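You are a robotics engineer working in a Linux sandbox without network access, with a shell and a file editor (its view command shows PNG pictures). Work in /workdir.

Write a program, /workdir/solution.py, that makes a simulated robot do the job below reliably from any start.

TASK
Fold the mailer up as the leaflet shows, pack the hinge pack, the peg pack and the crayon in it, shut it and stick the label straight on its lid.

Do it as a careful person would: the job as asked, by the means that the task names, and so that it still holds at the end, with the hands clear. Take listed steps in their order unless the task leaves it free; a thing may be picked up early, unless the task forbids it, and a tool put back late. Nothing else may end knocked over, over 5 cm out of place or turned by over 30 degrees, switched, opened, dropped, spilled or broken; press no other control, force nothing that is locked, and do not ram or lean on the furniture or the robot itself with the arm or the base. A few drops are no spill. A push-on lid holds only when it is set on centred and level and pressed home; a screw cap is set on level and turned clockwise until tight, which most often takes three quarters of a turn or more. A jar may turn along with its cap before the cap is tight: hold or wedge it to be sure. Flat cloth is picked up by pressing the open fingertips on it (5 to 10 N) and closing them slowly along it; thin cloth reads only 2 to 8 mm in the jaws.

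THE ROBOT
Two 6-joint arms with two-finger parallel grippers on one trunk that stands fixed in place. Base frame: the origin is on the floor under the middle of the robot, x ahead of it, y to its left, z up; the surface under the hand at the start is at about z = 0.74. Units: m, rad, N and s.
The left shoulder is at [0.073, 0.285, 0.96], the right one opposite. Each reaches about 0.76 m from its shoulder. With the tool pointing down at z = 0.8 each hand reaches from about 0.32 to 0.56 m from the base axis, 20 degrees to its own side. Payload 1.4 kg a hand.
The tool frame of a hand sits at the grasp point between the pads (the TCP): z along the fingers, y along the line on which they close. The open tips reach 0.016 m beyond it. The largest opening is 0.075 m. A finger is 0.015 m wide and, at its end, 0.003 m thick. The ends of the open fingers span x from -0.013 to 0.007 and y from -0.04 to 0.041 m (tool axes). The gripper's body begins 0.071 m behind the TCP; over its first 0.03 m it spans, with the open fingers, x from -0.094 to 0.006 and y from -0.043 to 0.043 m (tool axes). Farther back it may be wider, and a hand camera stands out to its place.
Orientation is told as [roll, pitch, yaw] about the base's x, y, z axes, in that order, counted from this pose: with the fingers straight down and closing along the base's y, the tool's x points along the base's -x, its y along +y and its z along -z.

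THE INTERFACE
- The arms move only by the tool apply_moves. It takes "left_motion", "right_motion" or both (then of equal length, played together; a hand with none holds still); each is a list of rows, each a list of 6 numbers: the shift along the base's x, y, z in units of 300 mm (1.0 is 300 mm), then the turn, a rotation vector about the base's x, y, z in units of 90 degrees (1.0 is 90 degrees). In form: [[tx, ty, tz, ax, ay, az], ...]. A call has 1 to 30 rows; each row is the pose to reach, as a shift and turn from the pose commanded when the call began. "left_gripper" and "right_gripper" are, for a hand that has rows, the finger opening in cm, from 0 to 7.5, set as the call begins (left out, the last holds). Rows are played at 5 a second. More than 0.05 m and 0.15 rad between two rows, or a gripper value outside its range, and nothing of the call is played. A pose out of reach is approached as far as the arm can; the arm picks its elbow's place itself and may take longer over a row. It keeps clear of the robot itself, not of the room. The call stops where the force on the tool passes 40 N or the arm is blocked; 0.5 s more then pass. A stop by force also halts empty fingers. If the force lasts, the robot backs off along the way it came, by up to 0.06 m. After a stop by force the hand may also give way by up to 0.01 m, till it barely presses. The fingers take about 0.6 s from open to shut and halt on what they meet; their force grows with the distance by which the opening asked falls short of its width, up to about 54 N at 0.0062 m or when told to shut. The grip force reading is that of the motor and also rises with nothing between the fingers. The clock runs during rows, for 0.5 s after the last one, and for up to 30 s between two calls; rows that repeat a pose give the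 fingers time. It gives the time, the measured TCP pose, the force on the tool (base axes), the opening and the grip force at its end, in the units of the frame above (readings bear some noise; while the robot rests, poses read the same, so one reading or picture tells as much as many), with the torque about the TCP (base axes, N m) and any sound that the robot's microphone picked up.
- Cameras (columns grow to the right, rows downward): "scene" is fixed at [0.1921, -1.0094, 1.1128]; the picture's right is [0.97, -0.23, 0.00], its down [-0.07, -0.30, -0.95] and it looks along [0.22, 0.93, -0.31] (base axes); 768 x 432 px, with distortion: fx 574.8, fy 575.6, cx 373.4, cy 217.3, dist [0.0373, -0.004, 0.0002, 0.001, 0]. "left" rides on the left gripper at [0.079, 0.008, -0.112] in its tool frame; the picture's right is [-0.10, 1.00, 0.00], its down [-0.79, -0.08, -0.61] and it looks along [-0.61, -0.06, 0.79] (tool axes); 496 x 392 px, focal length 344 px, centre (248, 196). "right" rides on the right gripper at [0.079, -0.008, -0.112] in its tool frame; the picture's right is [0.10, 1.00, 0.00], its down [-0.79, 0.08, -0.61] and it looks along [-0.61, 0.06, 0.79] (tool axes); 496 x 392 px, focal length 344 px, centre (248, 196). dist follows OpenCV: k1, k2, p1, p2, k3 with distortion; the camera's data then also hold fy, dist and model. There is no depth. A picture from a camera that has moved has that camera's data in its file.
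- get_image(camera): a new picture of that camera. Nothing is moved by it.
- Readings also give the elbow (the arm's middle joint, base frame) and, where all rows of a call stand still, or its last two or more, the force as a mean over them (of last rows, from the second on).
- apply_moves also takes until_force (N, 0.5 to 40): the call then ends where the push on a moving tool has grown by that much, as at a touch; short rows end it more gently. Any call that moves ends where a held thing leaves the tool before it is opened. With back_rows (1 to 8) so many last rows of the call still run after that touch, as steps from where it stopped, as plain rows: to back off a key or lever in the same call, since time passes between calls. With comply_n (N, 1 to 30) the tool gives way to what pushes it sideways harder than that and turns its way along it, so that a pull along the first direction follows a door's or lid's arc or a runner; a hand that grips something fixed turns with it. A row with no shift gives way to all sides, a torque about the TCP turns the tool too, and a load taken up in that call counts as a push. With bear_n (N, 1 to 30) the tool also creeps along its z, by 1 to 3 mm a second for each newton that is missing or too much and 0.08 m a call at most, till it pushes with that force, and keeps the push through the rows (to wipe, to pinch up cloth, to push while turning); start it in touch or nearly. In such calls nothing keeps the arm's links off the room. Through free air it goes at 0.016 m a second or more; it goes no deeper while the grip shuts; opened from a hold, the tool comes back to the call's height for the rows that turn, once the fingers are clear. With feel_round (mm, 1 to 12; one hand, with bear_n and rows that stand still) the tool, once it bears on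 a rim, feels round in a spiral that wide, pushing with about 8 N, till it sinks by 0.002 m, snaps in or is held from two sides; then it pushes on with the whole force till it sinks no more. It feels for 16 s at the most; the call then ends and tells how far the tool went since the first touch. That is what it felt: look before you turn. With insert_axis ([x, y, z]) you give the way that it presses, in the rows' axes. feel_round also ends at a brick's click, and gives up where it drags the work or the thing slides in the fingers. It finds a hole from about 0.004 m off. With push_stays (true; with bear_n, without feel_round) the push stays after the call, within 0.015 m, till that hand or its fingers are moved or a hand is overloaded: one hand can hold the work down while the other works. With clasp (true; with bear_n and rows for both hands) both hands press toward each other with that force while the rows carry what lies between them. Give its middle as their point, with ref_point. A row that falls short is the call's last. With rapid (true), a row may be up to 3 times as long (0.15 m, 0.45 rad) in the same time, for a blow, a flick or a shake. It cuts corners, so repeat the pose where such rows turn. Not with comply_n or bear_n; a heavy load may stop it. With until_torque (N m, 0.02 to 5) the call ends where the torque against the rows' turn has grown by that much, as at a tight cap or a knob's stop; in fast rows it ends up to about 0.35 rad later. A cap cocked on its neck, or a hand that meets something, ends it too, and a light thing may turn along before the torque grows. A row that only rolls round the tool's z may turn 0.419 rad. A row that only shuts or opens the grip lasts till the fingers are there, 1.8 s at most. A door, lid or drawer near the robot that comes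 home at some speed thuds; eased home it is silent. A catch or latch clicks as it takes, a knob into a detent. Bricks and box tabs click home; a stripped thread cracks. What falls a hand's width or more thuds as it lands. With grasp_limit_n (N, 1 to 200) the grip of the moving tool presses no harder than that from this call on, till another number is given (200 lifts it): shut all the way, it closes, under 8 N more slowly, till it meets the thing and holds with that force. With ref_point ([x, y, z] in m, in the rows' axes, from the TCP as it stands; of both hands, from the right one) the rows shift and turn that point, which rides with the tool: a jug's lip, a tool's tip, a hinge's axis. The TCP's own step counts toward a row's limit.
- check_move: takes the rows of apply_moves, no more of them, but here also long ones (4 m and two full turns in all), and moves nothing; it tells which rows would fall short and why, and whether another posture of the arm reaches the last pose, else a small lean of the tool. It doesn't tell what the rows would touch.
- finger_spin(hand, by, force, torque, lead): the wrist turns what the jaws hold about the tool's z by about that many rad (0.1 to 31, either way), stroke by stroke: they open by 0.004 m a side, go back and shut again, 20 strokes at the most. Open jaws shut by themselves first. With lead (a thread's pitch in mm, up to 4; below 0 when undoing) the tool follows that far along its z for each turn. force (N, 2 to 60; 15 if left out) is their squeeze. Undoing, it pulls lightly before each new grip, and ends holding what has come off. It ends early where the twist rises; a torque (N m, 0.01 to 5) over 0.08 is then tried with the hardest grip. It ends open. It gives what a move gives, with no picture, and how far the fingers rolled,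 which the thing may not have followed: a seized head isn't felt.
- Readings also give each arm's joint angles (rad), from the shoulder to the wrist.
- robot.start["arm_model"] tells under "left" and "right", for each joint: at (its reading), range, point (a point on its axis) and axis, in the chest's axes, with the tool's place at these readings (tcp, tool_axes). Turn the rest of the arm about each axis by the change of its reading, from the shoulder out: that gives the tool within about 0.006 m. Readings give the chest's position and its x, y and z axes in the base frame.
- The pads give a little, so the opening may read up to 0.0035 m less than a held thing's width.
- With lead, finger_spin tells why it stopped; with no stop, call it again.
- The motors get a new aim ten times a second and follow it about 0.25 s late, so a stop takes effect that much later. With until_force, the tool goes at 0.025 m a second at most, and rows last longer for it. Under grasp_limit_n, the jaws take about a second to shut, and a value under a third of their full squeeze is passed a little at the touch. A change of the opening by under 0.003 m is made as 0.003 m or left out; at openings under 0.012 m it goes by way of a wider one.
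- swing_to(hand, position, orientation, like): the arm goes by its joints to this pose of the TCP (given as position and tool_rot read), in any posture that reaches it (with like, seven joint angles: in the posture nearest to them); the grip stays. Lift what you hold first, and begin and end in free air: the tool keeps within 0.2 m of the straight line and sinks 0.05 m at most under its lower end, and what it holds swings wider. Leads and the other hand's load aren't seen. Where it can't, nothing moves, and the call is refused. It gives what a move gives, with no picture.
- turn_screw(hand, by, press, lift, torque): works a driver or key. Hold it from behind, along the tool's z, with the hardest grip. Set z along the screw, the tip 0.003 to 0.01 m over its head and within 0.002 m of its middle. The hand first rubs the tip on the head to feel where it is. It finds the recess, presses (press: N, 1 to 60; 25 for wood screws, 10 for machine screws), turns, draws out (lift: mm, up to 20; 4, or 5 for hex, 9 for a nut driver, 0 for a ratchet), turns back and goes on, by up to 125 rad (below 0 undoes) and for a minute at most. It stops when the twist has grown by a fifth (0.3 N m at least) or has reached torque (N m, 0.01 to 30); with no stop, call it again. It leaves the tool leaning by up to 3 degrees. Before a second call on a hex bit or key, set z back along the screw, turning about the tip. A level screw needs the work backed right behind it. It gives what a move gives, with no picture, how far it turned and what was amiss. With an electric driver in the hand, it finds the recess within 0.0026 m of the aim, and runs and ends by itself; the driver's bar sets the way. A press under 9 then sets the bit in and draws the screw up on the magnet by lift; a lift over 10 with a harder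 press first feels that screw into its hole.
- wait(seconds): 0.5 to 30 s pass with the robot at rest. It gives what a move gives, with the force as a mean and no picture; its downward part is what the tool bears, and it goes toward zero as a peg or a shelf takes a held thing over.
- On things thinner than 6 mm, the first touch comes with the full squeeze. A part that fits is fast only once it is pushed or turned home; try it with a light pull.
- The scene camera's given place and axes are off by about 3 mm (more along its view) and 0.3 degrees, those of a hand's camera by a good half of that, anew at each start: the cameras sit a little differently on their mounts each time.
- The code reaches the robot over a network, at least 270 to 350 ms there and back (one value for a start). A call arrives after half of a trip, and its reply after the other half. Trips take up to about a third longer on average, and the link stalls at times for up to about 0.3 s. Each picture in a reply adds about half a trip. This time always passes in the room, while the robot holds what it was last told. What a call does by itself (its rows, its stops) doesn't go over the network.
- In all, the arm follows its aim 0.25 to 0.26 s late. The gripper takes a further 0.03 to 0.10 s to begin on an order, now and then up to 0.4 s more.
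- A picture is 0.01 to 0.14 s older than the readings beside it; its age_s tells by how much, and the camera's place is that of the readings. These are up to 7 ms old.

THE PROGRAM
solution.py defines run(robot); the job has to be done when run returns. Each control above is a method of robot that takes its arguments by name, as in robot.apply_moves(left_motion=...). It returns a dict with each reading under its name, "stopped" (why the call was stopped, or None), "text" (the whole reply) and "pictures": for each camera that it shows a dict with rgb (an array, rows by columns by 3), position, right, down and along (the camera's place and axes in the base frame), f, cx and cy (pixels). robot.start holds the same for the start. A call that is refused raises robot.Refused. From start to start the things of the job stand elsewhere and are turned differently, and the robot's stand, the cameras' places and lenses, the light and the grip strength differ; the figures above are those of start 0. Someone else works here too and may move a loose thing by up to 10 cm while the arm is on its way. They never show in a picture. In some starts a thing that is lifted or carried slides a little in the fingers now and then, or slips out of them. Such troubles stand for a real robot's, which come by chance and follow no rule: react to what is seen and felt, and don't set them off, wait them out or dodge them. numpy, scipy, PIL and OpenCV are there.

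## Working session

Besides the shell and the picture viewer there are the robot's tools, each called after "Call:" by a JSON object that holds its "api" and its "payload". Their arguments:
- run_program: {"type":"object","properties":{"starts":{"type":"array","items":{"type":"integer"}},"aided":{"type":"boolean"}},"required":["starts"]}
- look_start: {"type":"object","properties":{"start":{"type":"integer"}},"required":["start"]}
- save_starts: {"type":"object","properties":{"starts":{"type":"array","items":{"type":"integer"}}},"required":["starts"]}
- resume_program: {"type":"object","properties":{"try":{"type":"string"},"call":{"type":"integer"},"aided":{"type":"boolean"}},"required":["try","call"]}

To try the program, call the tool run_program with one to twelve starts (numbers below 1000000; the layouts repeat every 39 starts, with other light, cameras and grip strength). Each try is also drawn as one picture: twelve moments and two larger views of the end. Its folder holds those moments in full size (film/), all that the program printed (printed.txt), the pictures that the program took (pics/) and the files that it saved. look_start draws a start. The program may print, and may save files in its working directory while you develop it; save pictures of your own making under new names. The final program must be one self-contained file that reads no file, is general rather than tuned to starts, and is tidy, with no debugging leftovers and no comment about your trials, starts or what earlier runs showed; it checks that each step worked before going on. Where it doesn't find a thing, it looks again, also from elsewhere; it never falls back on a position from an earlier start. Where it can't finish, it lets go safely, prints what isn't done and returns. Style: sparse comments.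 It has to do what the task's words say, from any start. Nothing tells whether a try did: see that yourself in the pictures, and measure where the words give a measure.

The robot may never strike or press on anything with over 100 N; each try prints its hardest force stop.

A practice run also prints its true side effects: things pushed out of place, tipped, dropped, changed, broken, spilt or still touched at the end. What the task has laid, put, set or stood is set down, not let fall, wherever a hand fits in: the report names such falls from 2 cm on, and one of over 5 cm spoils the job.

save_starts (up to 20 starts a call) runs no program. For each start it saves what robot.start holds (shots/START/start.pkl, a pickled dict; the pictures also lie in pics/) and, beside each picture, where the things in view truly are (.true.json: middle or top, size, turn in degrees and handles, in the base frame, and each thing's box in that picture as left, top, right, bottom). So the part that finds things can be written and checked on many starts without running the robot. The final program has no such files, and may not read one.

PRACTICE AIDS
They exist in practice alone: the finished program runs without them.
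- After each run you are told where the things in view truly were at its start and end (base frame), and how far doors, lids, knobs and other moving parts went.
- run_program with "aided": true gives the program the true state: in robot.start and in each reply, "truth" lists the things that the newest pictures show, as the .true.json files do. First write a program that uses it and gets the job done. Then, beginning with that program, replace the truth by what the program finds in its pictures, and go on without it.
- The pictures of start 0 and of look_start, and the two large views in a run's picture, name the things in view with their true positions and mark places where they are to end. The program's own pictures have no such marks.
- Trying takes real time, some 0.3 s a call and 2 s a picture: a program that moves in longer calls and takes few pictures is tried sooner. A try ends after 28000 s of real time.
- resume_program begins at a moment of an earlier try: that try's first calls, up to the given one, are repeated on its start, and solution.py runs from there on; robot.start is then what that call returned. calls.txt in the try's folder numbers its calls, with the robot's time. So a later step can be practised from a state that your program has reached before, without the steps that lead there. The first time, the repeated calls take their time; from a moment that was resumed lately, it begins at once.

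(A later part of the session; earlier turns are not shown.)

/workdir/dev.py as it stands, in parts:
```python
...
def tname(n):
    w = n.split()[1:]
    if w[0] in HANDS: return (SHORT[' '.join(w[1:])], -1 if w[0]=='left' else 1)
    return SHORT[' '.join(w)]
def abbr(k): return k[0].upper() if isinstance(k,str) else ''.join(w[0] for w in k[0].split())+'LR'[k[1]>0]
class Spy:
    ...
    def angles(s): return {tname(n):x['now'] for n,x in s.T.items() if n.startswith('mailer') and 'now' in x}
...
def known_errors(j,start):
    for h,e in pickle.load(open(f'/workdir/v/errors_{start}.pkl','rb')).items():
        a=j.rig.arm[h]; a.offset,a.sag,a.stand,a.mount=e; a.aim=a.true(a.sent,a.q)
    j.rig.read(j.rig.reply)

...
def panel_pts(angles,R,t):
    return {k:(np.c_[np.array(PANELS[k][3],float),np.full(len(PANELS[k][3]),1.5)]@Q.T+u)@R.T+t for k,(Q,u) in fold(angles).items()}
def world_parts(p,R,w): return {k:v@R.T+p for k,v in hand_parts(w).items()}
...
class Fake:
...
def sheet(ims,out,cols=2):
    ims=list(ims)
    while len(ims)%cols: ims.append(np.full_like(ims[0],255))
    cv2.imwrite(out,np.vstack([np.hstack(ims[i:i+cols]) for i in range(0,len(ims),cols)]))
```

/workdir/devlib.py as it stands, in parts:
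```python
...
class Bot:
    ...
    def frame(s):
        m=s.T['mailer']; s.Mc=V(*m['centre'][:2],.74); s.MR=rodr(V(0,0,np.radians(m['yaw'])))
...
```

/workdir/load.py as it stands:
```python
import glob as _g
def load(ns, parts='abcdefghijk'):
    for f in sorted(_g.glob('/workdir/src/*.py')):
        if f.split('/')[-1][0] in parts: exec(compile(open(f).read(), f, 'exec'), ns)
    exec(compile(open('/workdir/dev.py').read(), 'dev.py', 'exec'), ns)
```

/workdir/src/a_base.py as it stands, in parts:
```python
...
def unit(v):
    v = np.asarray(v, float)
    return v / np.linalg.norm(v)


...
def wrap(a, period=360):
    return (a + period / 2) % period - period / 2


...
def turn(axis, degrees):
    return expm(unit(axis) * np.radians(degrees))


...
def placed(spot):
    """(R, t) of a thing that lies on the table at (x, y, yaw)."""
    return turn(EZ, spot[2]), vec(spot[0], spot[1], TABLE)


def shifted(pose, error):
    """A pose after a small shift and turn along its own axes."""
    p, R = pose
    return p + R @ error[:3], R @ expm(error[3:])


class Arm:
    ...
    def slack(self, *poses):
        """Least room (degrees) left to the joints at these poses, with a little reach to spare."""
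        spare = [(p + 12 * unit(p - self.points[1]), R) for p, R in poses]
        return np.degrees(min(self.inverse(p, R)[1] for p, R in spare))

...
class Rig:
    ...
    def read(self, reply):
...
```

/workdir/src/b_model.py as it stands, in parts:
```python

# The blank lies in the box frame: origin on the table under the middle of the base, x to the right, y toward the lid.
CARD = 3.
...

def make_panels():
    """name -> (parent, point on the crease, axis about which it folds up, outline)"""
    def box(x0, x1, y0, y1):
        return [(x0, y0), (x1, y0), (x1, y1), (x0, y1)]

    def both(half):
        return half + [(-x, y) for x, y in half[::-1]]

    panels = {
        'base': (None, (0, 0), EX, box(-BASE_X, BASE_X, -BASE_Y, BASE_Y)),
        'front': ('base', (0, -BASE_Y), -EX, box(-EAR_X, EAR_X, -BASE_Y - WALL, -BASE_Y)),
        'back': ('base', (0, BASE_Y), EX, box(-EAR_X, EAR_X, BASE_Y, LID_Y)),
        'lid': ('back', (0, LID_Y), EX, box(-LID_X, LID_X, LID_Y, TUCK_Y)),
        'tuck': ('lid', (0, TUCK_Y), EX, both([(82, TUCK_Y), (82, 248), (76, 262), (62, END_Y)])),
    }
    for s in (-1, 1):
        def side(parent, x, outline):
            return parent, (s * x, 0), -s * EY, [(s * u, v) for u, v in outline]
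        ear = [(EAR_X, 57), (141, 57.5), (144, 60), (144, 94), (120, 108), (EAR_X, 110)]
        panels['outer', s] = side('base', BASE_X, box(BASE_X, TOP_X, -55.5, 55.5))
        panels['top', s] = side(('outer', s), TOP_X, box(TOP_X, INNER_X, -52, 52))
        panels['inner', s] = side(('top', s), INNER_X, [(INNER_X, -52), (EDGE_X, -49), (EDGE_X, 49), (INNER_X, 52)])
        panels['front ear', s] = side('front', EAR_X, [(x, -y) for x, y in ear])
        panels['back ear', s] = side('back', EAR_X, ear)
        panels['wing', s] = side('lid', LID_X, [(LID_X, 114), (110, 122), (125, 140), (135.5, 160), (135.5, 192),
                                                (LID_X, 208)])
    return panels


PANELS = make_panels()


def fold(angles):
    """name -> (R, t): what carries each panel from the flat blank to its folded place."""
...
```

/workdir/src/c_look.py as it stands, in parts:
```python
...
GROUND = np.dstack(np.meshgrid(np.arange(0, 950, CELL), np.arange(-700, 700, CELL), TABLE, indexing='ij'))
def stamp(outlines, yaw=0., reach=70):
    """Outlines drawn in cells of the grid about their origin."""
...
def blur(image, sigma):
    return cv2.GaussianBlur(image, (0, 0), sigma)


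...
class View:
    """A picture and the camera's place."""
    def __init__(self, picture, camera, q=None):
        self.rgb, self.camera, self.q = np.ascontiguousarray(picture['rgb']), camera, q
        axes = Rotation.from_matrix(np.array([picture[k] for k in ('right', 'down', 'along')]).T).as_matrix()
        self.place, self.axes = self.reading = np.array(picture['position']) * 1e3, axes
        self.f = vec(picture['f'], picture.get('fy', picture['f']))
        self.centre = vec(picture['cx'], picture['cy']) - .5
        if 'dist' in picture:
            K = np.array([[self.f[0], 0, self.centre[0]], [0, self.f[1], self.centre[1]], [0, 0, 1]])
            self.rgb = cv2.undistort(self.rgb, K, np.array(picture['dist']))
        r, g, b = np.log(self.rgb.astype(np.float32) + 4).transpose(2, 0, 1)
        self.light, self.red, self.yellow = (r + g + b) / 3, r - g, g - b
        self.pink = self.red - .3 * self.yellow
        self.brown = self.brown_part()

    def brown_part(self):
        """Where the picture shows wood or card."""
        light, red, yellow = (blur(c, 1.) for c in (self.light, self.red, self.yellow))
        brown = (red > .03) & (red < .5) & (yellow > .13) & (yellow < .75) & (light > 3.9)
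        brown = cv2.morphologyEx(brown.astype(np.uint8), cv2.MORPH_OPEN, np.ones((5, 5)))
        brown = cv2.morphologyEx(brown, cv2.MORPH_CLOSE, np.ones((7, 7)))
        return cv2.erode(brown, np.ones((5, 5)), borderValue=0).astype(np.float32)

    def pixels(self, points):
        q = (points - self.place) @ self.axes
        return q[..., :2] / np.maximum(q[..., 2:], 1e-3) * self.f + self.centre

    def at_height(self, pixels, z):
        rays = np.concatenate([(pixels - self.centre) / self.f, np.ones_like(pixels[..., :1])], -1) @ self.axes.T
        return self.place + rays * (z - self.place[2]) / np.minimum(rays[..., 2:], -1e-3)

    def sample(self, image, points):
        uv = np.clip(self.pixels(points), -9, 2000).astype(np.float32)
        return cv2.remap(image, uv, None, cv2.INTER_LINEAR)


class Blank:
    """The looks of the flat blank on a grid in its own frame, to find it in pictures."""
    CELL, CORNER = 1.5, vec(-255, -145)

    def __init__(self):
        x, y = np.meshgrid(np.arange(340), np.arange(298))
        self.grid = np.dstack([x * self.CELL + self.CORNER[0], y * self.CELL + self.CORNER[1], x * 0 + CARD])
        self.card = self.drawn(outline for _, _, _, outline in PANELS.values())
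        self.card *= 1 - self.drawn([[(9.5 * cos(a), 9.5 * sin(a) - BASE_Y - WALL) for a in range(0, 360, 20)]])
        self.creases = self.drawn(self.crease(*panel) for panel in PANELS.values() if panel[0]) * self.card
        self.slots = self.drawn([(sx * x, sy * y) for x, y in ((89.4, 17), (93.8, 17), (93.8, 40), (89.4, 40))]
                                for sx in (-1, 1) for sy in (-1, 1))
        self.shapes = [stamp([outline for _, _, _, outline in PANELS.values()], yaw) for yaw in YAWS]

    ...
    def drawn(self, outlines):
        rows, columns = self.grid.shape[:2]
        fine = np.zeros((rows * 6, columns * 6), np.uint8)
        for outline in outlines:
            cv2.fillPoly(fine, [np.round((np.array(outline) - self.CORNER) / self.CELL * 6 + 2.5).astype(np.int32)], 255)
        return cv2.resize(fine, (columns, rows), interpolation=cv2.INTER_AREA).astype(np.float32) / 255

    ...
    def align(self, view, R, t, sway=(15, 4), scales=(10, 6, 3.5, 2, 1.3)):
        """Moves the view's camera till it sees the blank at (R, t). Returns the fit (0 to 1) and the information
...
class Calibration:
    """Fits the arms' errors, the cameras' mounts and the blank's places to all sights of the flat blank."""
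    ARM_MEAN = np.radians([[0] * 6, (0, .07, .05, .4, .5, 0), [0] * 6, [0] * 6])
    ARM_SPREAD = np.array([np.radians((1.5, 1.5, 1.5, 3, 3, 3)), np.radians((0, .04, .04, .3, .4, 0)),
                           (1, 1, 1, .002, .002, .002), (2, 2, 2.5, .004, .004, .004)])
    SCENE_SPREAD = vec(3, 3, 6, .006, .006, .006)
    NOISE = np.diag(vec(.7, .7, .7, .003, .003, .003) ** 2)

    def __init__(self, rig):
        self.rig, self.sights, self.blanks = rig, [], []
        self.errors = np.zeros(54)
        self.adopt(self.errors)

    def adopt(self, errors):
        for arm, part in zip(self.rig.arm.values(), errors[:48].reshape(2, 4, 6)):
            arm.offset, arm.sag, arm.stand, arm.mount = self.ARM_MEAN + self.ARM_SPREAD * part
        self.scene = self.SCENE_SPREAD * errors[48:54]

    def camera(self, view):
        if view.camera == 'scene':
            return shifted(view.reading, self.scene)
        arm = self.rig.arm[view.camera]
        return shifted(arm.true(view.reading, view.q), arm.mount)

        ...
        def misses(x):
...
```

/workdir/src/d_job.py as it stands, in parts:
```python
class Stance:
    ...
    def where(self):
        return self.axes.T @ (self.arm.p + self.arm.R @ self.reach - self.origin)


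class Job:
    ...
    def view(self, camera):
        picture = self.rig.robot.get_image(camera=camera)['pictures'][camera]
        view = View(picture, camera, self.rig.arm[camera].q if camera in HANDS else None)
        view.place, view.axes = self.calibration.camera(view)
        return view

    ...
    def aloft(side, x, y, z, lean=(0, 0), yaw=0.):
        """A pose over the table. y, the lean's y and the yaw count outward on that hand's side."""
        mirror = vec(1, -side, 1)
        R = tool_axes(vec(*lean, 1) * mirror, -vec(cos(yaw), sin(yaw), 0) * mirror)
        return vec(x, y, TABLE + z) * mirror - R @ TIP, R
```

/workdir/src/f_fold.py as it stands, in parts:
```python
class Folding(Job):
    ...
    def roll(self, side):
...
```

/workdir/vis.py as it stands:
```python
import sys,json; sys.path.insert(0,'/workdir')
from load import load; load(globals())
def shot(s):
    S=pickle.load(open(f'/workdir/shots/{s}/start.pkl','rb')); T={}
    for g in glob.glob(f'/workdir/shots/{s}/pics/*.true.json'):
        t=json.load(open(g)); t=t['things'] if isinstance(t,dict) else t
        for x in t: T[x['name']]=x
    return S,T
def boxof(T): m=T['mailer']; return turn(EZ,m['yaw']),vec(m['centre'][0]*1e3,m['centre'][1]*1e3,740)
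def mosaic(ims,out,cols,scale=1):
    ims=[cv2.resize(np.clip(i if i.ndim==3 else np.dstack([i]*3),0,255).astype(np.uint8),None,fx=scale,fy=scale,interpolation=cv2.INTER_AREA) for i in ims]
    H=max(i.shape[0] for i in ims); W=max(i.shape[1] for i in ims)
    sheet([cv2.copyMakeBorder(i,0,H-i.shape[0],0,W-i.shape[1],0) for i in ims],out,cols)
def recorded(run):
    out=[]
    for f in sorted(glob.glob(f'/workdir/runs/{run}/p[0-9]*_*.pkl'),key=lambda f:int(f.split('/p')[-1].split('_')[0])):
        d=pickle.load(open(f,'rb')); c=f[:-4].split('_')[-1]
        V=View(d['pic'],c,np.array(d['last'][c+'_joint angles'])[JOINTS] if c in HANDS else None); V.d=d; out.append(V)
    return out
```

```bash
cd /workdir && cat > /tmp/c8.py <<'E'
exec(open('/workdir/vis.py').read())
def apex(Vs):
    m=np.max([V.light for V in Vs],0); m=blur(m,.7); dark=m<(np.median(m[250:280,235:260])+np.median(m[60:110,200:300]))/2
    lab,_=ndimage.label(dark[:300]); reg=lab==lab[260,225]; ys,xs=np.nonzero(reg[:,200:300]); top=ys.min()
    return vec(np.nonzero(reg[top+1:top+5])[1].mean(),top-.5)
for s in(8,29,22,6,12,11,33,9):
    Vs,spot,T,err=pickle.load(open(f'/workdir/v/survey_{s}.pkl','rb')); j=Job(Fake(s)); j.calibration.adopt(err); o=[]
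    for h in HANDS:
        W=[V for V in Vs[3:] if V.camera==h]; V=W[0]; L=V.d['last']; p=np.array(L[h+'_position'])*1e3; R=Rotation.from_euler('xyz',L[h+'_tool_rot']).as_matrix()@TOOL_DOWN
        V.place,V.axes=V.reading; tip=p+R@vec(7,0,16); a=V.pixels(tip); V.place,V.axes=shifted(V.reading,j.rig.arm[h].mount); b=V.pixels(tip)
        o.append(f"{h[0]} seen {apex(W)-a} fit {b-a} mount {j.rig.arm[h].mount[:3]} cam {R.T@(V.reading[0]-p)}")
    print(s,'\n   '.join(o))
E
python3 /tmp/c8.py
```

```text
8 l seen [-2.  7.] fit [-1.9  1.4] mount [ 0.7 -1.3  0.8] cam [  78.3    7.9 -112.6]
   r seen [-2.3  0.5] fit [ 1.1 -6.5] mount [-1.1  2.   3.3] cam [  78.8   -8.  -111.6]
29 l seen [-1.8  5.3] fit [-5.8 -0.2] mount [ 2.2 -1.1  3.5] cam [  78.8    7.8 -112.8]
   r seen [ 7.6 -1.5] fit [ 7.7 -4.8] mount [-3.2  1.5  1.9] cam [  79.3   -7.3 -111.7]
22 l seen [-0.6  6.2] fit [-2.4  1.5] mount [ 0.6 -1.1  1.8] cam [  78.3    8.  -112.7]
   r seen [-1.7  2.7] fit [3.7 0.1] mount [-1.4 -0.6  1.4] cam [  78.7   -7.5 -111.5]
6 l seen [-2.   4.1] fit [-2.3  1.9] mount [ 0.5 -1.1 -0.9] cam [  79.6    7.1 -112.8]
   r seen [-24.5 112.3] fit [-2.3 -0.1] mount [ 1.  -0.4  0.8] cam [  79.    -7.7 -111.5]
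12 l seen [1.1 1.1] fit [-1.8 -4.9] mount [0.7 1.8 1.3] cam [  79.4    8.  -112.5]
   r seen [0.8 2.7] fit [ 1.8 -1.4] mount [-0.6  0.3  0.8] cam [  79.2   -7.4 -111.7]
11 l seen [4.8 1.5] fit [ 4.2 -1.5] mount [-2.1  0.5 -1.5] cam [  78.7    8.3 -112.4]
   r seen [-4.2  4. ] fit [-2.2 -5.5] mount [0.7 2.6 0.8] cam [  79.    -7.5 -111.5]
33 l seen [-1.2  3.8] fit [-1.7 -0. ] mount [ 0.7 -1.   0.4] cam [  79.8    8.1 -112.6]
   r seen [0.2 6.6] fit [-1.9  2.9] mount [ 0.6 -1.2  0.6] cam [  79.3   -7.3 -111.9]
9 l seen [0.2 4.7] fit [-5.6  3.7] mount [ 2.5 -1.5  0.6] cam [  78.6    8.6 -112.9]
   r seen [-0.6  5. ] fit [ 0.5 -0.5] mount [-0.3  0.1 -1.2] cam [  78.7   -7.6 -111.5]
```

```bash
cd /workdir && sed -i 's/SCENE_SPREAD = vec(3, 3, 6,/SCENE_SPREAD = vec(10, 4, 8,/' src/c_look.py && cat > /tmp/s3.py <<'E'
exec(open('/workdir/vis.py').read())
ims=[];ims2=[]
for s in(8,29,22,6,12,11,33,9):
    Vs,spot,T,err=pickle.load(open(f'/workdir/v/survey_{s}.pkl','rb')); R,t=placed(spot)
    P=np.array([(x,y,3) for x in np.arange(-80,81,8) for y in np.arange(-100,200,8)],float)[None]@R.T+t
    free=0; acc=0; n=0; o=[]
    for c in('scene',)+HANDS:
        W=[V for V in Vs if V.camera==c]
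        X=np.vstack([V.sample(np.dstack([V.light,V.red,V.yellow,V.brown]),P)[0] for V in W]); card=np.median(X[X[:,3]>.99,:3],0); o.append(card)
        for V in W:
            l,r,y=(blur(a,1.2)-b for a,b in zip((V.light,V.red,V.yellow),card))
            m=((r>-.17)&(r<.1)&(y>-.13)&(y<.3)&(l>-.9)).astype(np.uint8)
            m=cv2.morphologyEx(m,cv2.MORPH_OPEN,np.ones((5,5))).astype(np.float32)
            g=V.sample(m,GROUND)*(np.linalg.norm(GROUND-V.place,axis=2)<(750 if c!='scene' else 1700)); free=free+g
    im=np.dstack([np.clip(free,0,4)*60]*3).astype(np.uint8)
    for v in panel_pts({},R,t).values(): cv2.polylines(im,[np.int32(np.c_[(v[:,1]+700)/5,v[:,0]/5])],True,(0,0,255))
    ims.append(im[::-1,::-1]); np.set_printoptions(precision=2); print(s,*o)
mosaic(ims,'/workdir/v/m.png',4,1.15)
E
python3 /tmp/s3.py
```

```text
8 [4.88 0.21 0.29] [4.85 0.21 0.28] [4.68 0.16 0.26]
29 [4.94 0.22 0.34] [4.9  0.22 0.36] [4.83 0.19 0.33]
22 [4.79 0.23 0.33] [4.85 0.27 0.33] [4.9  0.22 0.29]
6 [4.96 0.24 0.3 ] [5.04 0.22 0.29] [5.01 0.21 0.28]
12 [4.88 0.19 0.27] [5.01 0.15 0.24] [5.07 0.2  0.26]
11 [4.91 0.22 0.31] [4.94 0.2  0.3 ] [5.04 0.17 0.28]
33 [4.74 0.24 0.31] [4.93 0.26 0.31] [4.8  0.28 0.33]
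9 [4.87 0.25 0.28] [4.92 0.2  0.27] [4.93 0.21 0.26]
```

View /workdir/v/m.png

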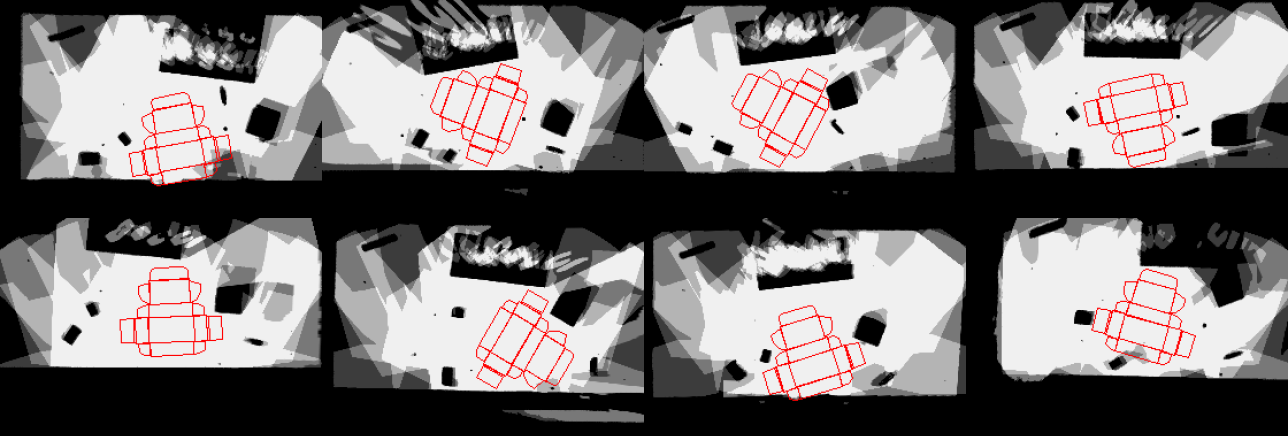

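```bash
cd /workdir && cat > /tmp/i1.py <<'E'
exec(open('/workdir/vis.py').read())
np.set_printoptions(precision=2)
im=np.full((700,700,3),255,np.uint8); crops=[]
for s in(8,29,22,6,12,11,33,9):
    Vs,spot,T,err=pickle.load(open(f'/workdir/v/survey_{s}.pkl','rb')); R,t=placed(spot); R0,t0=boxof(T)
    P=np.array([(x,y,3) for x in np.arange(-80,81,8) for y in np.arange(-100,200,8)],float)[None]@R.T+t
    for c in HANDS:
        W=[V for V in Vs if V.camera==c]
        X=np.vstack([V.sample(np.dstack([V.light,V.red,V.yellow,V.brown]),P)[0] for V in W]); card=np.median(X[X[:,3]>.99,:3],0)
        for V in W:
            for n in('hinge pack','peg pack','crayon','label'):
                p=t+R@R0.T@(np.array(T[n]['centre'])*1e3-t0); u,v=V.pixels(p).astype(int)
                if 40<u<456 and 40<v<200 and V.light[v,u]>4.2 and np.random.rand()<.6:
                    crops.append((n,cv2.resize(V.rgb[v-40:v+40,u-40:u+40,::-1],(100,100))))
                    a=(blur(V.red,.8)-card[1])[v-40:v+40:2,u-40:u+40:2].ravel(); b=(blur(V.yellow,.8)-card[2])[v-40:v+40:2,u-40:u+40:2].ravel(); col=V.rgb[v-40:v+40:2,u-40:u+40:2,::-1].reshape(-1,3)
                    im[np.clip(350-b*200,0,699).astype(int),np.clip(350+a*200,0,699).astype(int)]=col
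for k in range(-3,4): im[350+k*100]=200; im[:,350+k*100]=200
crops=[c for n,c in sorted(crops,key=lambda x:x[0])]; idx=np.linspace(0,len(crops)-1,42).astype(int); sheet([crops[i] for i in idx],'/workdir/v/a.png',6)
cv2.imwrite('/workdir/v/m.png',np.hstack([im,cv2.imread('/workdir/v/a.png')]))
E
python3 /tmp/i1.py
```

```text
(no output)
```

View /workdir/v/m.png

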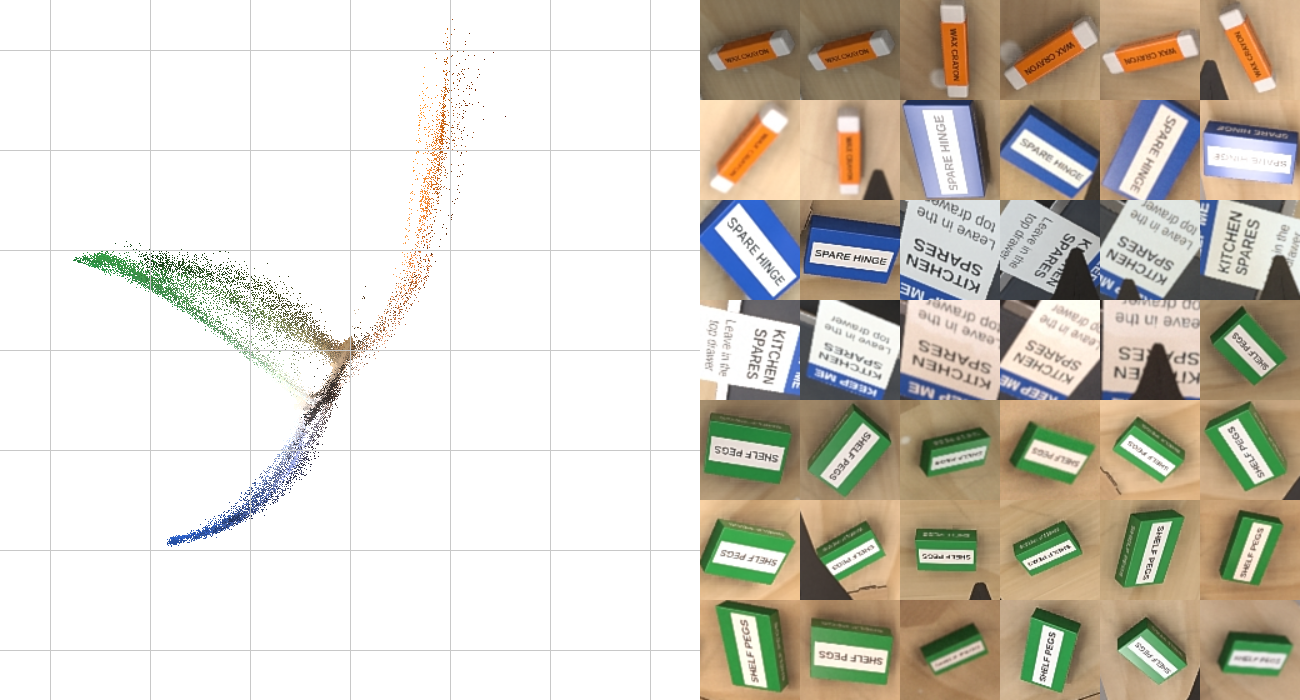

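```bash
cd /workdir && python3 - <<'E'
s=open('src/c_look.py').read()
s=s.replace('''        self.brown = self.brown_part()

''','''        self.brown = self.brown_part()
        self.tensors = {}

    def colours(self, card, sigma=1.):
        """Lightness, red and yellow, counted from those of the card."""
        return [blur(layer, sigma) - zero for layer, zero in zip((self.light, self.red, self.yellow), card)]

''')
s=s.replace('''        return cv2.remap(image, uv, None, cv2.INTER_LINEAR)

''','''        return cv2.remap(image, uv, None, cv2.INTER_LINEAR)

    def edges(self, points, tangents, width):
        """How strongly the picture shows an edge along each tangent, and that tangent's length in pixels."""
        if width not in self.tensors:
            layers = blur(np.dstack([self.light, 2 * self.yellow, 4 * self.pink]), .9)
            dy, dx = np.gradient(layers, axis=(0, 1))
            self.tensors[width] = blur(np.dstack([(dx * dx).sum(2), (dx * dy).sum(2), (dy * dy).sum(2)]), width)
        way = self.pixels(points + tangents) - self.pixels(points)
        length = np.linalg.norm(way, axis=-1) + 1e-6
        u, v = np.moveaxis(way, -1, 0) / length
        xx, xy, yy = np.moveaxis(self.sample(self.tensors[width], points), -1, 0)
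        across = np.maximum(xx * v * v - 2 * xy * u * v + yy * u * u, 0)
        return np.log1p(np.maximum(np.sqrt(across) - np.sqrt(np.maximum(xx + yy - across, 0)), 0) / .012), length

''')
open('src/c_look.py','w').write(s)
E
cat > src/ca_things.py <<'E'


SIZES = {'hinge pack': vec(75, 45, 20), 'peg pack': vec(55, 35, 18), 'crayon': vec(80, 19, 19)}
SLEEVE = vec(58, 19, 19)
LABEL, FEEDER = vec(90, 60, 0), vec(120, 120, 75)
CORNERS = np.array([(x, y, z) for x in (-.5, .5) for y in (-.5, .5) for z in (0, 1)])


def rectangle(x0, x1, y0, y1):
    return [(x0, y0), (x1, y0), (x1, y1), (x0, y1)]


def along(outline, spacing):
    """Evenly spread points on a closed outline, and the step to each one's successor."""
    points, steps = [], []
    for a, b in zip(np.array(outline, float), np.roll(outline, -1, 0)):
        n = max(1, round(np.linalg.norm(b - a) / spacing))
        points += [a + (b - a) * (k + .5) / n for k in range(n)]
        steps += [(b - a) / n] * n
    return np.array(points), np.array(steps)


def blobs(mask, least=60):
    labels, count = ndimage.label(mask)
    for k in np.nonzero(np.bincount(labels.ravel())[1:] >= least)[0]:
        yield np.argwhere(labels == k + 1)[:, ::-1].astype(float)


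def fit_block(view, blob, size, floor):
    """The (x, y, yaw) at which a block's silhouette fits the blob best, and by how many mm it misses."""
    ways = np.column_stack([cos(np.arange(0, 360, 15)), sin(np.arange(0, 360, 15))])
    reach, yaws = (blob @ ways.T).max(0) + .5, np.arange(0, 180, 1.)
    blocks = np.array([CORNERS * size @ turn(EZ, yaw).T for yaw in yaws])
    middle, height = blob.mean(0), TABLE + floor + size[2] / 2
    for _ in range(3):
        centre = view.at_height(middle, height)
        miss = reach - (view.pixels(centre + blocks - EZ * size[2] / 2) @ ways.T).max(1)
        shift = 2 * miss @ ways / len(ways)
        miss = miss - shift @ ways.T
        miss = np.sqrt(((miss - np.clip(miss.mean(1, keepdims=True), -1.2, 1.2)) ** 2).mean(1))
        middle = middle + shift[miss.argmin()]
    scale = (centre - view.place) @ view.axes[:, 2] / view.f[0]
    return np.r_[view.at_height(middle, height)[:2], yaws[miss.argmin()]], miss.min() * scale


def find_item(view, card, name, floor=0.):
    """Sightings of an item, as (miss, spot, size as it lies)."""
    light, red, yellow = view.colours(card, .8)
    masks = {'hinge pack': [(yellow < limit) & (red < -.15) for limit in (-.45, -.6)],
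             'peg pack': [(red < -.42) & (yellow > -.3)],
             'crayon': [(red > .17) & (yellow > limit) for limit in (-.05, .25)]}[name]
    found = []
    for mask in masks:
        for blob in blobs(cv2.morphologyEx(mask.astype(np.uint8), cv2.MORPH_CLOSE, np.ones((3, 3)))):
            if blob.min() < 2 or (blob.max(0) > np.array(light.shape[::-1]) - 3).any():
                continue
            for doubt, order in enumerate(([0, 1, 2], [0, 2, 1], [1, 2, 0])[:1 if name == 'crayon' else 3]):
                spot, miss = fit_block(view, blob, (SLEEVE if name == 'crayon' else SIZES[name])[order], floor)
                found.append((miss + .5 * doubt, spot, SIZES[name][order]))
    return found


def find_label(view, card, height):
    """Sightings of the label, as (miss, spot); the yaw points to the blue band."""
    light, red, yellow = view.colours(card, .7)
    blue = (yellow < -.62) & (red < -.3) & (light > -.9)
    found = []
    for least in (-.25, .05):
        white = (yellow < -.17) & (light > least)
        mask = cv2.morphologyEx((white | blue).astype(np.uint8), cv2.MORPH_CLOSE, np.ones((3, 3)))
        for blob in blobs(cv2.morphologyEx(ndimage.binary_fill_holes(mask).astype(np.uint8), cv2.MORPH_OPEN, np.ones((7, 7))), 500):
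            band = blob[blue[tuple(blob.astype(int).T[::-1])]]
            if .04 < len(band) / len(blob) < .3:
                spot, miss = fit_block(view, blob, LABEL, height)
                way = view.at_height(band.mean(0), TABLE + height)[:2] - spot[:2]
                spot[2] += 180 * (way @ (cos(spot[2]), sin(spot[2])) < 0)
                found.append((miss, spot))
    return found
E
cat >> vis.py <<'E'
def cards(Vs,spot):
    R,t=placed(spot); P=np.array([(x,y,3) for x in np.arange(-80,81,8) for y in np.arange(-100,200,8)],float)[None]@R.T+t; out={}
    for c in('scene',)+HANDS:
        X=np.vstack([V.sample(np.dstack([V.light,V.red,V.yellow,V.brown]),P)[0] for V in Vs if V.camera==c]); out[c]=np.median(X[X[:,3]>.99,:3],0)
    return out
E
cat > /tmp/i2.py <<'E'
exec(open('/workdir/vis.py').read())
for s in(8,29,22,6,12,11,33,9):
    Vs,spot,T,err=pickle.load(open(f'/workdir/v/survey_{s}.pkl','rb')); C=cards(Vs,spot); R0,t0=boxof(T); sh=spot[:2]-t0[:2]
    for n in list(SIZES)+['label']:
        o=[]
        for V in Vs[3:]:
            F=find_item(V,C[V.camera],n) if n!='label' else find_label(V,C[V.camera],75)
            if not F: continue
            f=min(F,key=lambda f:f[0]); e=f[1]-np.r_[np.array(T[n]['centre'][:2])*1e3+sh,T[n]['yaw']+(90 if n=='label' else 0)]; e[2]=wrap(e[2],360 if n=='label' else 180)
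            if f[0]<2.5: o.append(f"{V.camera[0]}{f[0]:.1f}({e[0]:.0f},{e[1]:.0f},{e[2]:.0f})"+('!' if n!='label' and f[2][2]>20 else ''))
        print(s,n[:3],*o)
E
python3 /tmp/i2.py
```

```text
8 hin l0.6(2,2,0) s1.0(0,-1,3)
8 peg l0.7(2,4,1) l1.2(0,-4,1) r0.4(-2,4,1) l0.5(0,-2,0) s0.9(-0,-0,0)
8 cra r2.2(-1,2,-1) l1.4(-0,0,-10) r2.2(-1,-4,-1)
8 lab r0.6(-1,-2,0)
29 hin r0.6(0,7,0) l1.1(2,-3,0) s1.3(-0,-5,2)
29 peg r0.5(-0,4,-1) s1.5(1,-2,2)
29 cra r2.2(-0,-0,0)
29 lab r0.9(-1,-2,1) s1.0(-1,1,-4)
22 hin l0.6(1,-1,0) s0.4(3,-0,0)
22 peg l0.6(3,1,0) r0.7(-1,5,-1) s0.6(3,-0,0)
22 cra l1.4(-2,-3,2) r2.1(1,3,0) s1.3(-2,4,2)
22 lab r0.3(-3,-3,1) r0.9(-6,-0,0) r0.4(-2,2,-1) r0.7(-3,2,1) r2.1(-3,2,1)
6 hin l0.5(-1,-3,0) s0.4(-1,-4,0)
6 peg l0.5(-0,-1,0) l0.6(-3,-3,1) l0.5(-2,-4,0) r0.6(-2,5,0) l0.7(-1,-2,3) s0.6(-2,-3,0)
6 cra r1.4(3,-3,1) r1.6(2,-1,0)
6 lab
12 hin l0.5(-1,2,0) l0.6(-2,2,-1) l0.5(-1,-1,-1) r0.8(2,8,-2) s0.5(2,-2,-1)
12 peg l0.6(0,-1,1) r2.4(3,2,-1) l0.3(-2,2,0) s0.4(1,-2,1)
12 cra r1.8(-2,1,0) r2.3(-3,-0,-1) r2.1(-3,1,0)
12 lab r1.0(-1,0,-1) r1.0(-3,0,0)
11 hin r0.8(3,6,0) l0.6(6,2,-1) l0.7(9,2,-1) s0.7(7,2,-1)
11 peg l0.5(3,-2,-1) l0.5(1,-6,-2) l0.6(5,-7,-2) l0.6(2,-5,-1) l0.4(3,-1,0) r0.8(5,1,-2) l2.1(6,1,4) s0.6(6,-3,1)
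11 cra r1.8(-5,3,-1)
11 lab r0.7(-2,-1,0)
33 hin l0.8(-2,2,0) s1.3(-2,-6,8)
33 peg l0.7(-1,2,0) l1.3(0,-3,2) l0.6(-1,1,0) s1.9(-4,-12,18)
33 cra s2.3(-4,1,-10)
33 lab r1.0(1,2,2) r1.0(-0,4,0)
9 hin l0.4(2,-2,-1) l0.5(1,-3,-1) l0.3(4,-2,-1) l0.5(2,-2,-1) r0.6(7,6,0) l2.1(5,1,2) s0.4(3,-0,1)
9 peg l0.4(2,0,0) r0.5(3,8,0)
9 cra
9 lab r1.8(-9,-5,-1)
```

```bash
cd /workdir && cat > /tmp/i3.py <<'E'
exec(open('/workdir/vis.py').read())
import itertools
D={s:pickle.load(open(f'/workdir/v/survey_{s}.pkl','rb')) for s in(8,29,22,6,12,11)}; res={}
for L,W,H in itertools.product((50,54,58),(17,19,21),(19,)):
    SLEEVE[:]=L,W,H; m=[]
    for s,(Vs,spot,T,err) in D.items():
        C=cards(Vs,spot)
        for V in Vs[3:17]:
            if V.camera=='right':
                F=find_item(V,C[V.camera],'crayon'); m+=[min(f[0] for f in F)] if F else []
    m=np.array(m); print(L,W,H,np.sort(m)[:8].round(1))
Vs=D[8][0]; free=np.max([V.light for V in Vs[3:] if V.camera=='left'],0)>4.3; free[330:]=0; free=np.pad(free,1); dist=ndimage.distance_transform_edt(free)[1:-1,1:-1].astype(np.float32)
f=Fake(25); j=Job(f); A=j.rig.arm['left']; rng=np.random.default_rng(0); V=Vs[3]; L=V.d['last']
p=np.array(L['left_position'])*1e3; R=Rotation.from_euler('xyz',L['left_tool_rot']).as_matrix()@TOOL_DOWN; cp,cA=R.T@(V.reading[0]-p),R.T@V.reading[1]
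G=np.array([(x,y,750) for x in range(210,590,20) for y in range(0,560,20)]+[(x,y,815) for x in range(290,620,20) for y in range(160,480,20)],float); rad=np.where(G[:,2]>800,52,42)
cand=[]
while len(cand)<2500:
    c=(rng.integers(24,44)*10,rng.integers(12,50)*10,rng.integers(17,29)*10,(rng.integers(-4,4)/10,rng.integers(-4,5)/10),rng.integers(-11,12)*10); p,R=j.aloft(-1,*c)
    P=np.vstack(list(world_parts(p,R,0).values()))
    if P[:,1].min()<35 or P[:,0].max()>500 or A.slack((p,R))<9: continue
    V.place,V.axes=p+R@cp,R@cA; depth=(G-V.place)@V.axes[:,2]; cand.append((c,(V.sample(dist,G[None])[0]>rad*344/np.maximum(depth,1))&(depth>0)&(np.linalg.norm(G-V.place,axis=1)<560)))
M=np.array([c[1] for c in cand]); pick=[]
for it in range(6+18):
    if it>=6: pick.pop(0)
    cov=M[pick].sum(0) if pick else np.zeros(len(G)); pick.append(int((M@(.12**cov)).argmax()))
cov=M[pick].sum(0); print([cand[i][0] for i in pick],(cov>0).mean(),(cov>1).mean()); print(G[cov==0][::3].astype(int).tolist())
E
python3 /tmp/i3.py | sed 's/np.int64//g; s/np.float64//g'
```

```text
50 17 19 [0.4 0.4 0.5 0.5 0.6 0.6 0.7 0.7]
50 19 19 [0.3 0.5 0.5 0.5 0.6 0.6 0.6 0.7]
50 21 19 [0.4 0.6 0.6 0.7 0.7 0.7 0.8 0.8]
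54 17 19 [0.4 0.5 0.7 0.7 0.8 0.9 0.9 1.1]
54 19 19 [0.3 0.5 0.7 0.8 0.8 0.9 0.9 1. ]
54 21 19 [0.7 0.9 1.2 1.2 1.2 1.3 1.3 1.5]
58 17 19 [1.1 1.4 1.4 1.5 1.8 1.9 1.9 2. ]
58 19 19 [1.4 1.6 1.8 1.8 2.1 2.1 2.2 2.2]
58 21 19 [1.9 2.1 2.2 2.3 2.5 2.5 2.5 2.6]
[((270), (320), (230), ((-0.1), (0.0)), (0)), ((240), (300), (190), ((-0.2), (0.2)), (-40)), ((280), (200), (250), ((-0.4), (0.0)), (70)), ((280), (200), (240), ((-0.1), (-0.1)), (50)), ((270), (340), (260), ((-0.1), (-0.2)), (-40)), ((270), (240), (200), ((-0.4), (0.1)), (0))] 0.9987562189054726 0.9067164179104478
[[570, 0, 750]]
```

```bash
cd /workdir && sed -i 's/SLEEVE = vec(58, 19, 19)/SLEEVE = vec(51, 18, 19)/' src/ca_things.py && cat > src/cb_track.py <<'E'


class Wireframe:
    """The edges of the mailer's panels, to find its place and fold angles in pictures."""
    CORNER = vec(-230, -120)

    def __init__(self):
        self.names = list(PANELS)
        self.owner = np.zeros((400, 460), np.uint8)
        for k, (_, _, _, outline) in enumerate(PANELS.values()):
            cv2.fillPoly(self.owner, [np.round((np.array(outline) - self.CORNER) * 8).astype(np.int32)], k + 1, shift=3)
        rows = []
        for k, (_, _, _, outline) in enumerate(PANELS.values()):
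            for point, step in zip(*along(outline, 5)):
                across = 2 * unit(step[::-1] * (1, -1))
                # On a crease, two panels meet and the later one is that which folds.
                pair = self.panel_at(point + np.array([across, -across]))
                rows += [(k, pair.max() if pair.min() >= 0 else -1, *point, z, *step, 0) for z in (0, CARD)]
        for slot in SLOTS:
            rows += [(0, -1, *point, CARD, *step, 0) for point, step in zip(*along(slot, 5))]
        rows = np.array(rows)
        (self.panel, self.crease), self.points, self.steps = rows[:, :2].T.astype(int), rows[:, 2:5], rows[:, 5:]

    def panel_at(self, points):
        x, y = np.moveaxis(np.round(np.clip(points[..., :2] - self.CORNER, 0, (459, 399))).astype(int), -1, 0)
        return self.owner[y, x].astype(int) - 1

    def visible(self, angles, eye):
        """The edge points that an eye sees, and their steps, in the box frame."""
        Rs, ts = map(np.array, zip(*fold(angles).values()))
        keep = np.array([abs(angles.get(name, 0)) > 25 for name in self.names] + [True])[self.crease]
        panel = self.panel[keep]
        points = np.einsum('nij,nj->ni', Rs[panel], self.points[keep]) + ts[panel]
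        steps = np.einsum('nij,nj->ni', Rs[panel], self.steps[keep])
        near, far = np.einsum('ki,kij->kj', eye - ts, Rs)[:, None], (points - ts[:, None]) @ Rs
        share = (CARD / 2 - near[..., 2:]) / (far - near + 1e-9)[..., 2:]
        hit = self.panel_at(near + (far - near) * share) == np.arange(len(Rs))[:, None]
        seen = ~(hit & (share[..., 0] > 0) & (share[..., 0] < 1)).any(0)
        return points[seen], steps[seen]

    def scores(self, views, spots, angles, width):
        """How well the views agree with the mailer at each of these spots, which lie near each other."""
        R, t = placed(np.mean(spots, 0))
        Rs, ts = map(np.array, zip(*map(placed, spots)))
        total = 0
        for view in views:
            points, steps = self.visible(angles, R.T @ (view.place - t))
            points, steps = points @ Rs.transpose(0, 2, 1) + ts[:, None], steps @ Rs.transpose(0, 2, 1)
            strength, length = view.edges(points, steps, width)
            total = total + ((strength - .55) * np.minimum(length, 6) * view.sample(view.clear, points)).sum(1) / 6
        return total

    def place(self, views, spot, angles, sway):
        """The best (x, y, yaw) within `sway` mm of `spot`."""
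        found = spot
        while True:
            cube = np.array(np.meshgrid(*[np.arange(-3, 4)] * 3)).reshape(3, -1).T
            spots = found + cube * sway / 3 * vec(1, 1, .4)
            found = spots[self.scores(views, spots, angles, 4. if sway > 12 else 2. if sway > 4 else .7).argmax()]
            sway *= .4
            if sway < .9:
                return found

    def angle(self, views, spot, angles, name, low, high):
        """The best fold angle of one panel between two bounds."""
        def score(a, width):
            return self.scores(views, [spot], {**angles, name: a}, width)[0]

        rough = max(np.arange(low, high + .1, 3), key=lambda a: score(a, 2.))
        return max(rough + np.arange(-3, 3.1, .75), key=lambda a: score(a, .7))
E
python3 - <<'E'
s=open('/workdir/src/b_model.py').read()
s=s.replace('''def make_panels():
    """name -> (parent, point on the crease, axis about which it folds up, outline)"""
    def box(x0, x1, y0, y1):
        return [(x0, y0), (x1, y0), (x1, y1), (x0, y1)]

''','''def rectangle(x0, x1, y0, y1):
    return [(x0, y0), (x1, y0), (x1, y1), (x0, y1)]


def make_panels():
    """name -> (parent, point on the crease, axis about which it folds up, outline)"""
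''').replace(' box(',' rectangle(').replace('''PANELS = make_panels()
''','''PANELS = make_panels()
OUTLINES = [outline for _, _, _, outline in PANELS.values()]
SLOTS = [rectangle(sx * 89.4, sx * 93.8, sy * 17, sy * 40) for sx in (-1, 1) for sy in (-1, 1)]
''').replace('The blank lies in the rectangle frame','The blank lies in the box frame')
open('/workdir/src/b_model.py','w').write(s)
s=open('/workdir/src/ca_things.py').read()
s=s.replace('''def rectangle(x0, x1, y0, y1):
    return [(x0, y0), (x1, y0), (x1, y1), (x0, y1)]


''','')
open('/workdir/src/ca_things.py','w').write(s)
s=open('/workdir/src/c_look.py').read()
s=s.replace("self.drawn(outline for _, _, _, outline in PANELS.values())","self.drawn(OUTLINES)").replace("stamp([outline for _, _, _, outline in PANELS.values()], yaw)","stamp(OUTLINES, yaw)")
a=s.index("        self.slots = self.drawn("); b=s.index("        self.shapes")
s=s[:a]+"        self.slots = self.drawn(SLOTS)\n"+s[b:]
s=s.replace('''    def brown_part(self):''','''    def mask_robot(self, card):
        """Marks as clear what is not dark grey, as the hands are."""
        light, red, yellow = self.colours(card, 1.5)
        dark = (light < -.55) & (red + yellow < -.2) | (light < -1.7)
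        dark = cv2.morphologyEx(dark.astype(np.uint8), cv2.MORPH_OPEN, np.ones((3 if self.camera == 'scene' else 7,) * 2))
        self.clear = cv2.erode(1 - dark, np.ones((7, 7)), borderValue=0).astype(np.float32)

    def brown_part(self):''')
open('/workdir/src/c_look.py','w').write(s)
E
cat >> vis.py <<'E'
def overlay(W,V,spot,angles,zoom=1):
    R,t=placed(spot); P,_=W.visible(angles,R.T@(V.place-t)); im=V.rgb[...,::-1].copy(); im[V.clear<.5]//=2; uv=V.pixels(P@R.T+t)
    if V.camera=='scene':
        c=np.clip(V.pixels(t+30*EZ)-(124,110),0,(768-248,432-196)).astype(int); im=cv2.resize(im[c[1]:c[1]+196,c[0]:c[0]+248],None,fx=2,fy=2,interpolation=cv2.INTER_CUBIC); uv=(uv-c+.5)*2-.5
    for u in uv:
        if abs(u).max()<900: cv2.circle(im,tuple(np.round(u*8).astype(int)),6,(255,255,0),-1,16,3)
    return im
def true_angles(T): return {tname(n):x['now'] for n,x in T.items() if n.startswith('mailer') and 'now' in x}
E
cat > /tmp/t1.py <<'E'
exec(open('/workdir/vis.py').read())
W=Wireframe(); j=Job(Fake(25)); known_errors(j,25); B=Blank(); S,T=shot(25); V0=View(S['pictures']['scene'],'scene'); B.align(V0,*boxof(T),sway=(4,.4)); ims=[]
for a in sys.argv[1:]:
    run,n=a.split(':'); f=glob.glob(f'/workdir/runs/{run}_*/p{int(n):03d}_*.pkl')[0]; d=pickle.load(open(f,'rb')); c=f[:-4].split('_')[-1]
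    if 'last' not in d:
        g=open(f.rsplit('/',1)[0]+'/rec.pkl','rb')
        try:
            while 1:
                r=pickle.load(g)
                if r['n']<int(n): d['last']=r['r']
        except EOFError: pass
    V=View(d['pic'],c,np.array(d['last'][c+'_joint angles'])[JOINTS] if c in HANDS else None)
    V.place,V.axes=(V0.place,V0.axes) if c=='scene' else j.calibration.camera(V); V.mask_robot((4.9,.22,.3))
    m=d['T']['mailer']; spot=vec(m['centre'][0]*1e3,m['centre'][1]*1e3,m['yaw']); ang=true_angles(d['T']); t0=time.time()
    got=W.place([V],spot+(5,-6,2),ang,15); t1=time.time()
    print(a,c,'mailer' in d['seen'],got-spot,f'{t1-t0:.1f}s',' '.join(f"{abbr(k)}{ang.get(k,0):.0f}>{W.angle([V],got,ang,k,0,130):.0f}" for k in('front','back',('front ear',1),('back ear',1),('back ear',-1),('wing',1),'tuck')),f'{time.time()-t1:.1f}s')
    ims.append(overlay(W,V,got,ang))
mosaic(ims,'/workdir/v/m.png',3,.87)
E
python3 /tmp/t1.py 033:37 033:64 033:92 039:178 039:174 040:192 040:214 051:277 051:278 2>&1 | tail -12
```

```text
033:37 scene True [ 0.   0.8 -0.1] 0.4s F85>78 B0>0 feR-8>104 beR19>26 beL20>26 wR0>1 T0>0 0.8s
033:64 scene True [-0.4 -0.2  0.3] 0.4s F80>77 B-0>0 feR84>104 beR87>26 beL87>-3 wR0>1 T0>0 0.8s
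033:92 scene True [-1.  -2.3 -0.5] 0.4s F80>73 B90>89 feR84>102 beR87>93 beL89>98 wR0>-1 T0>-2 1.0s
039:178 scene True [-1.4 -1.6 -0. ] 0.4s F88>76 B89>89 feR90>73 beR90>74 beL90>95 wR0>-1 T0>69 1.3s
039:174 left True [ 0.  -1.  -0.8] 0.4s F88>88 B89>74 feR90>-3 beR90>-3 beL90>83 wR0>24 T0>-3 1.1s
040:192 left True [ 0.5 -0.7  0.5] 0.4s F89>34 B89>89 feR90>72 beR90>72 beL90>60 wR0>0 T-1>4 1.3s
040:214 scene True [-2.2 -6.6 -1.2] 0.5s F89>81 B90>89 feR90>75 beR90>81 beL90>98 wR70>128 T-1>129 1.6s
Traceback (most recent call last):
  File "/tmp/t1.py", line 4, in <module>
    run,n=a.split(':'); f=glob.glob(f'/workdir/runs/{run}_*/p{int(n):03d}_*.pkl')[0]; d=pickle.load(open(f,'rb')); c=f[:-4].split('_')[-1]
                          ~~~~~~~~~~~~~~~~~~~~~~~~~~~~~~~~~~~~~~~~~~~~~~~~~~~~~~~^^^
IndexError: list index out of range
```

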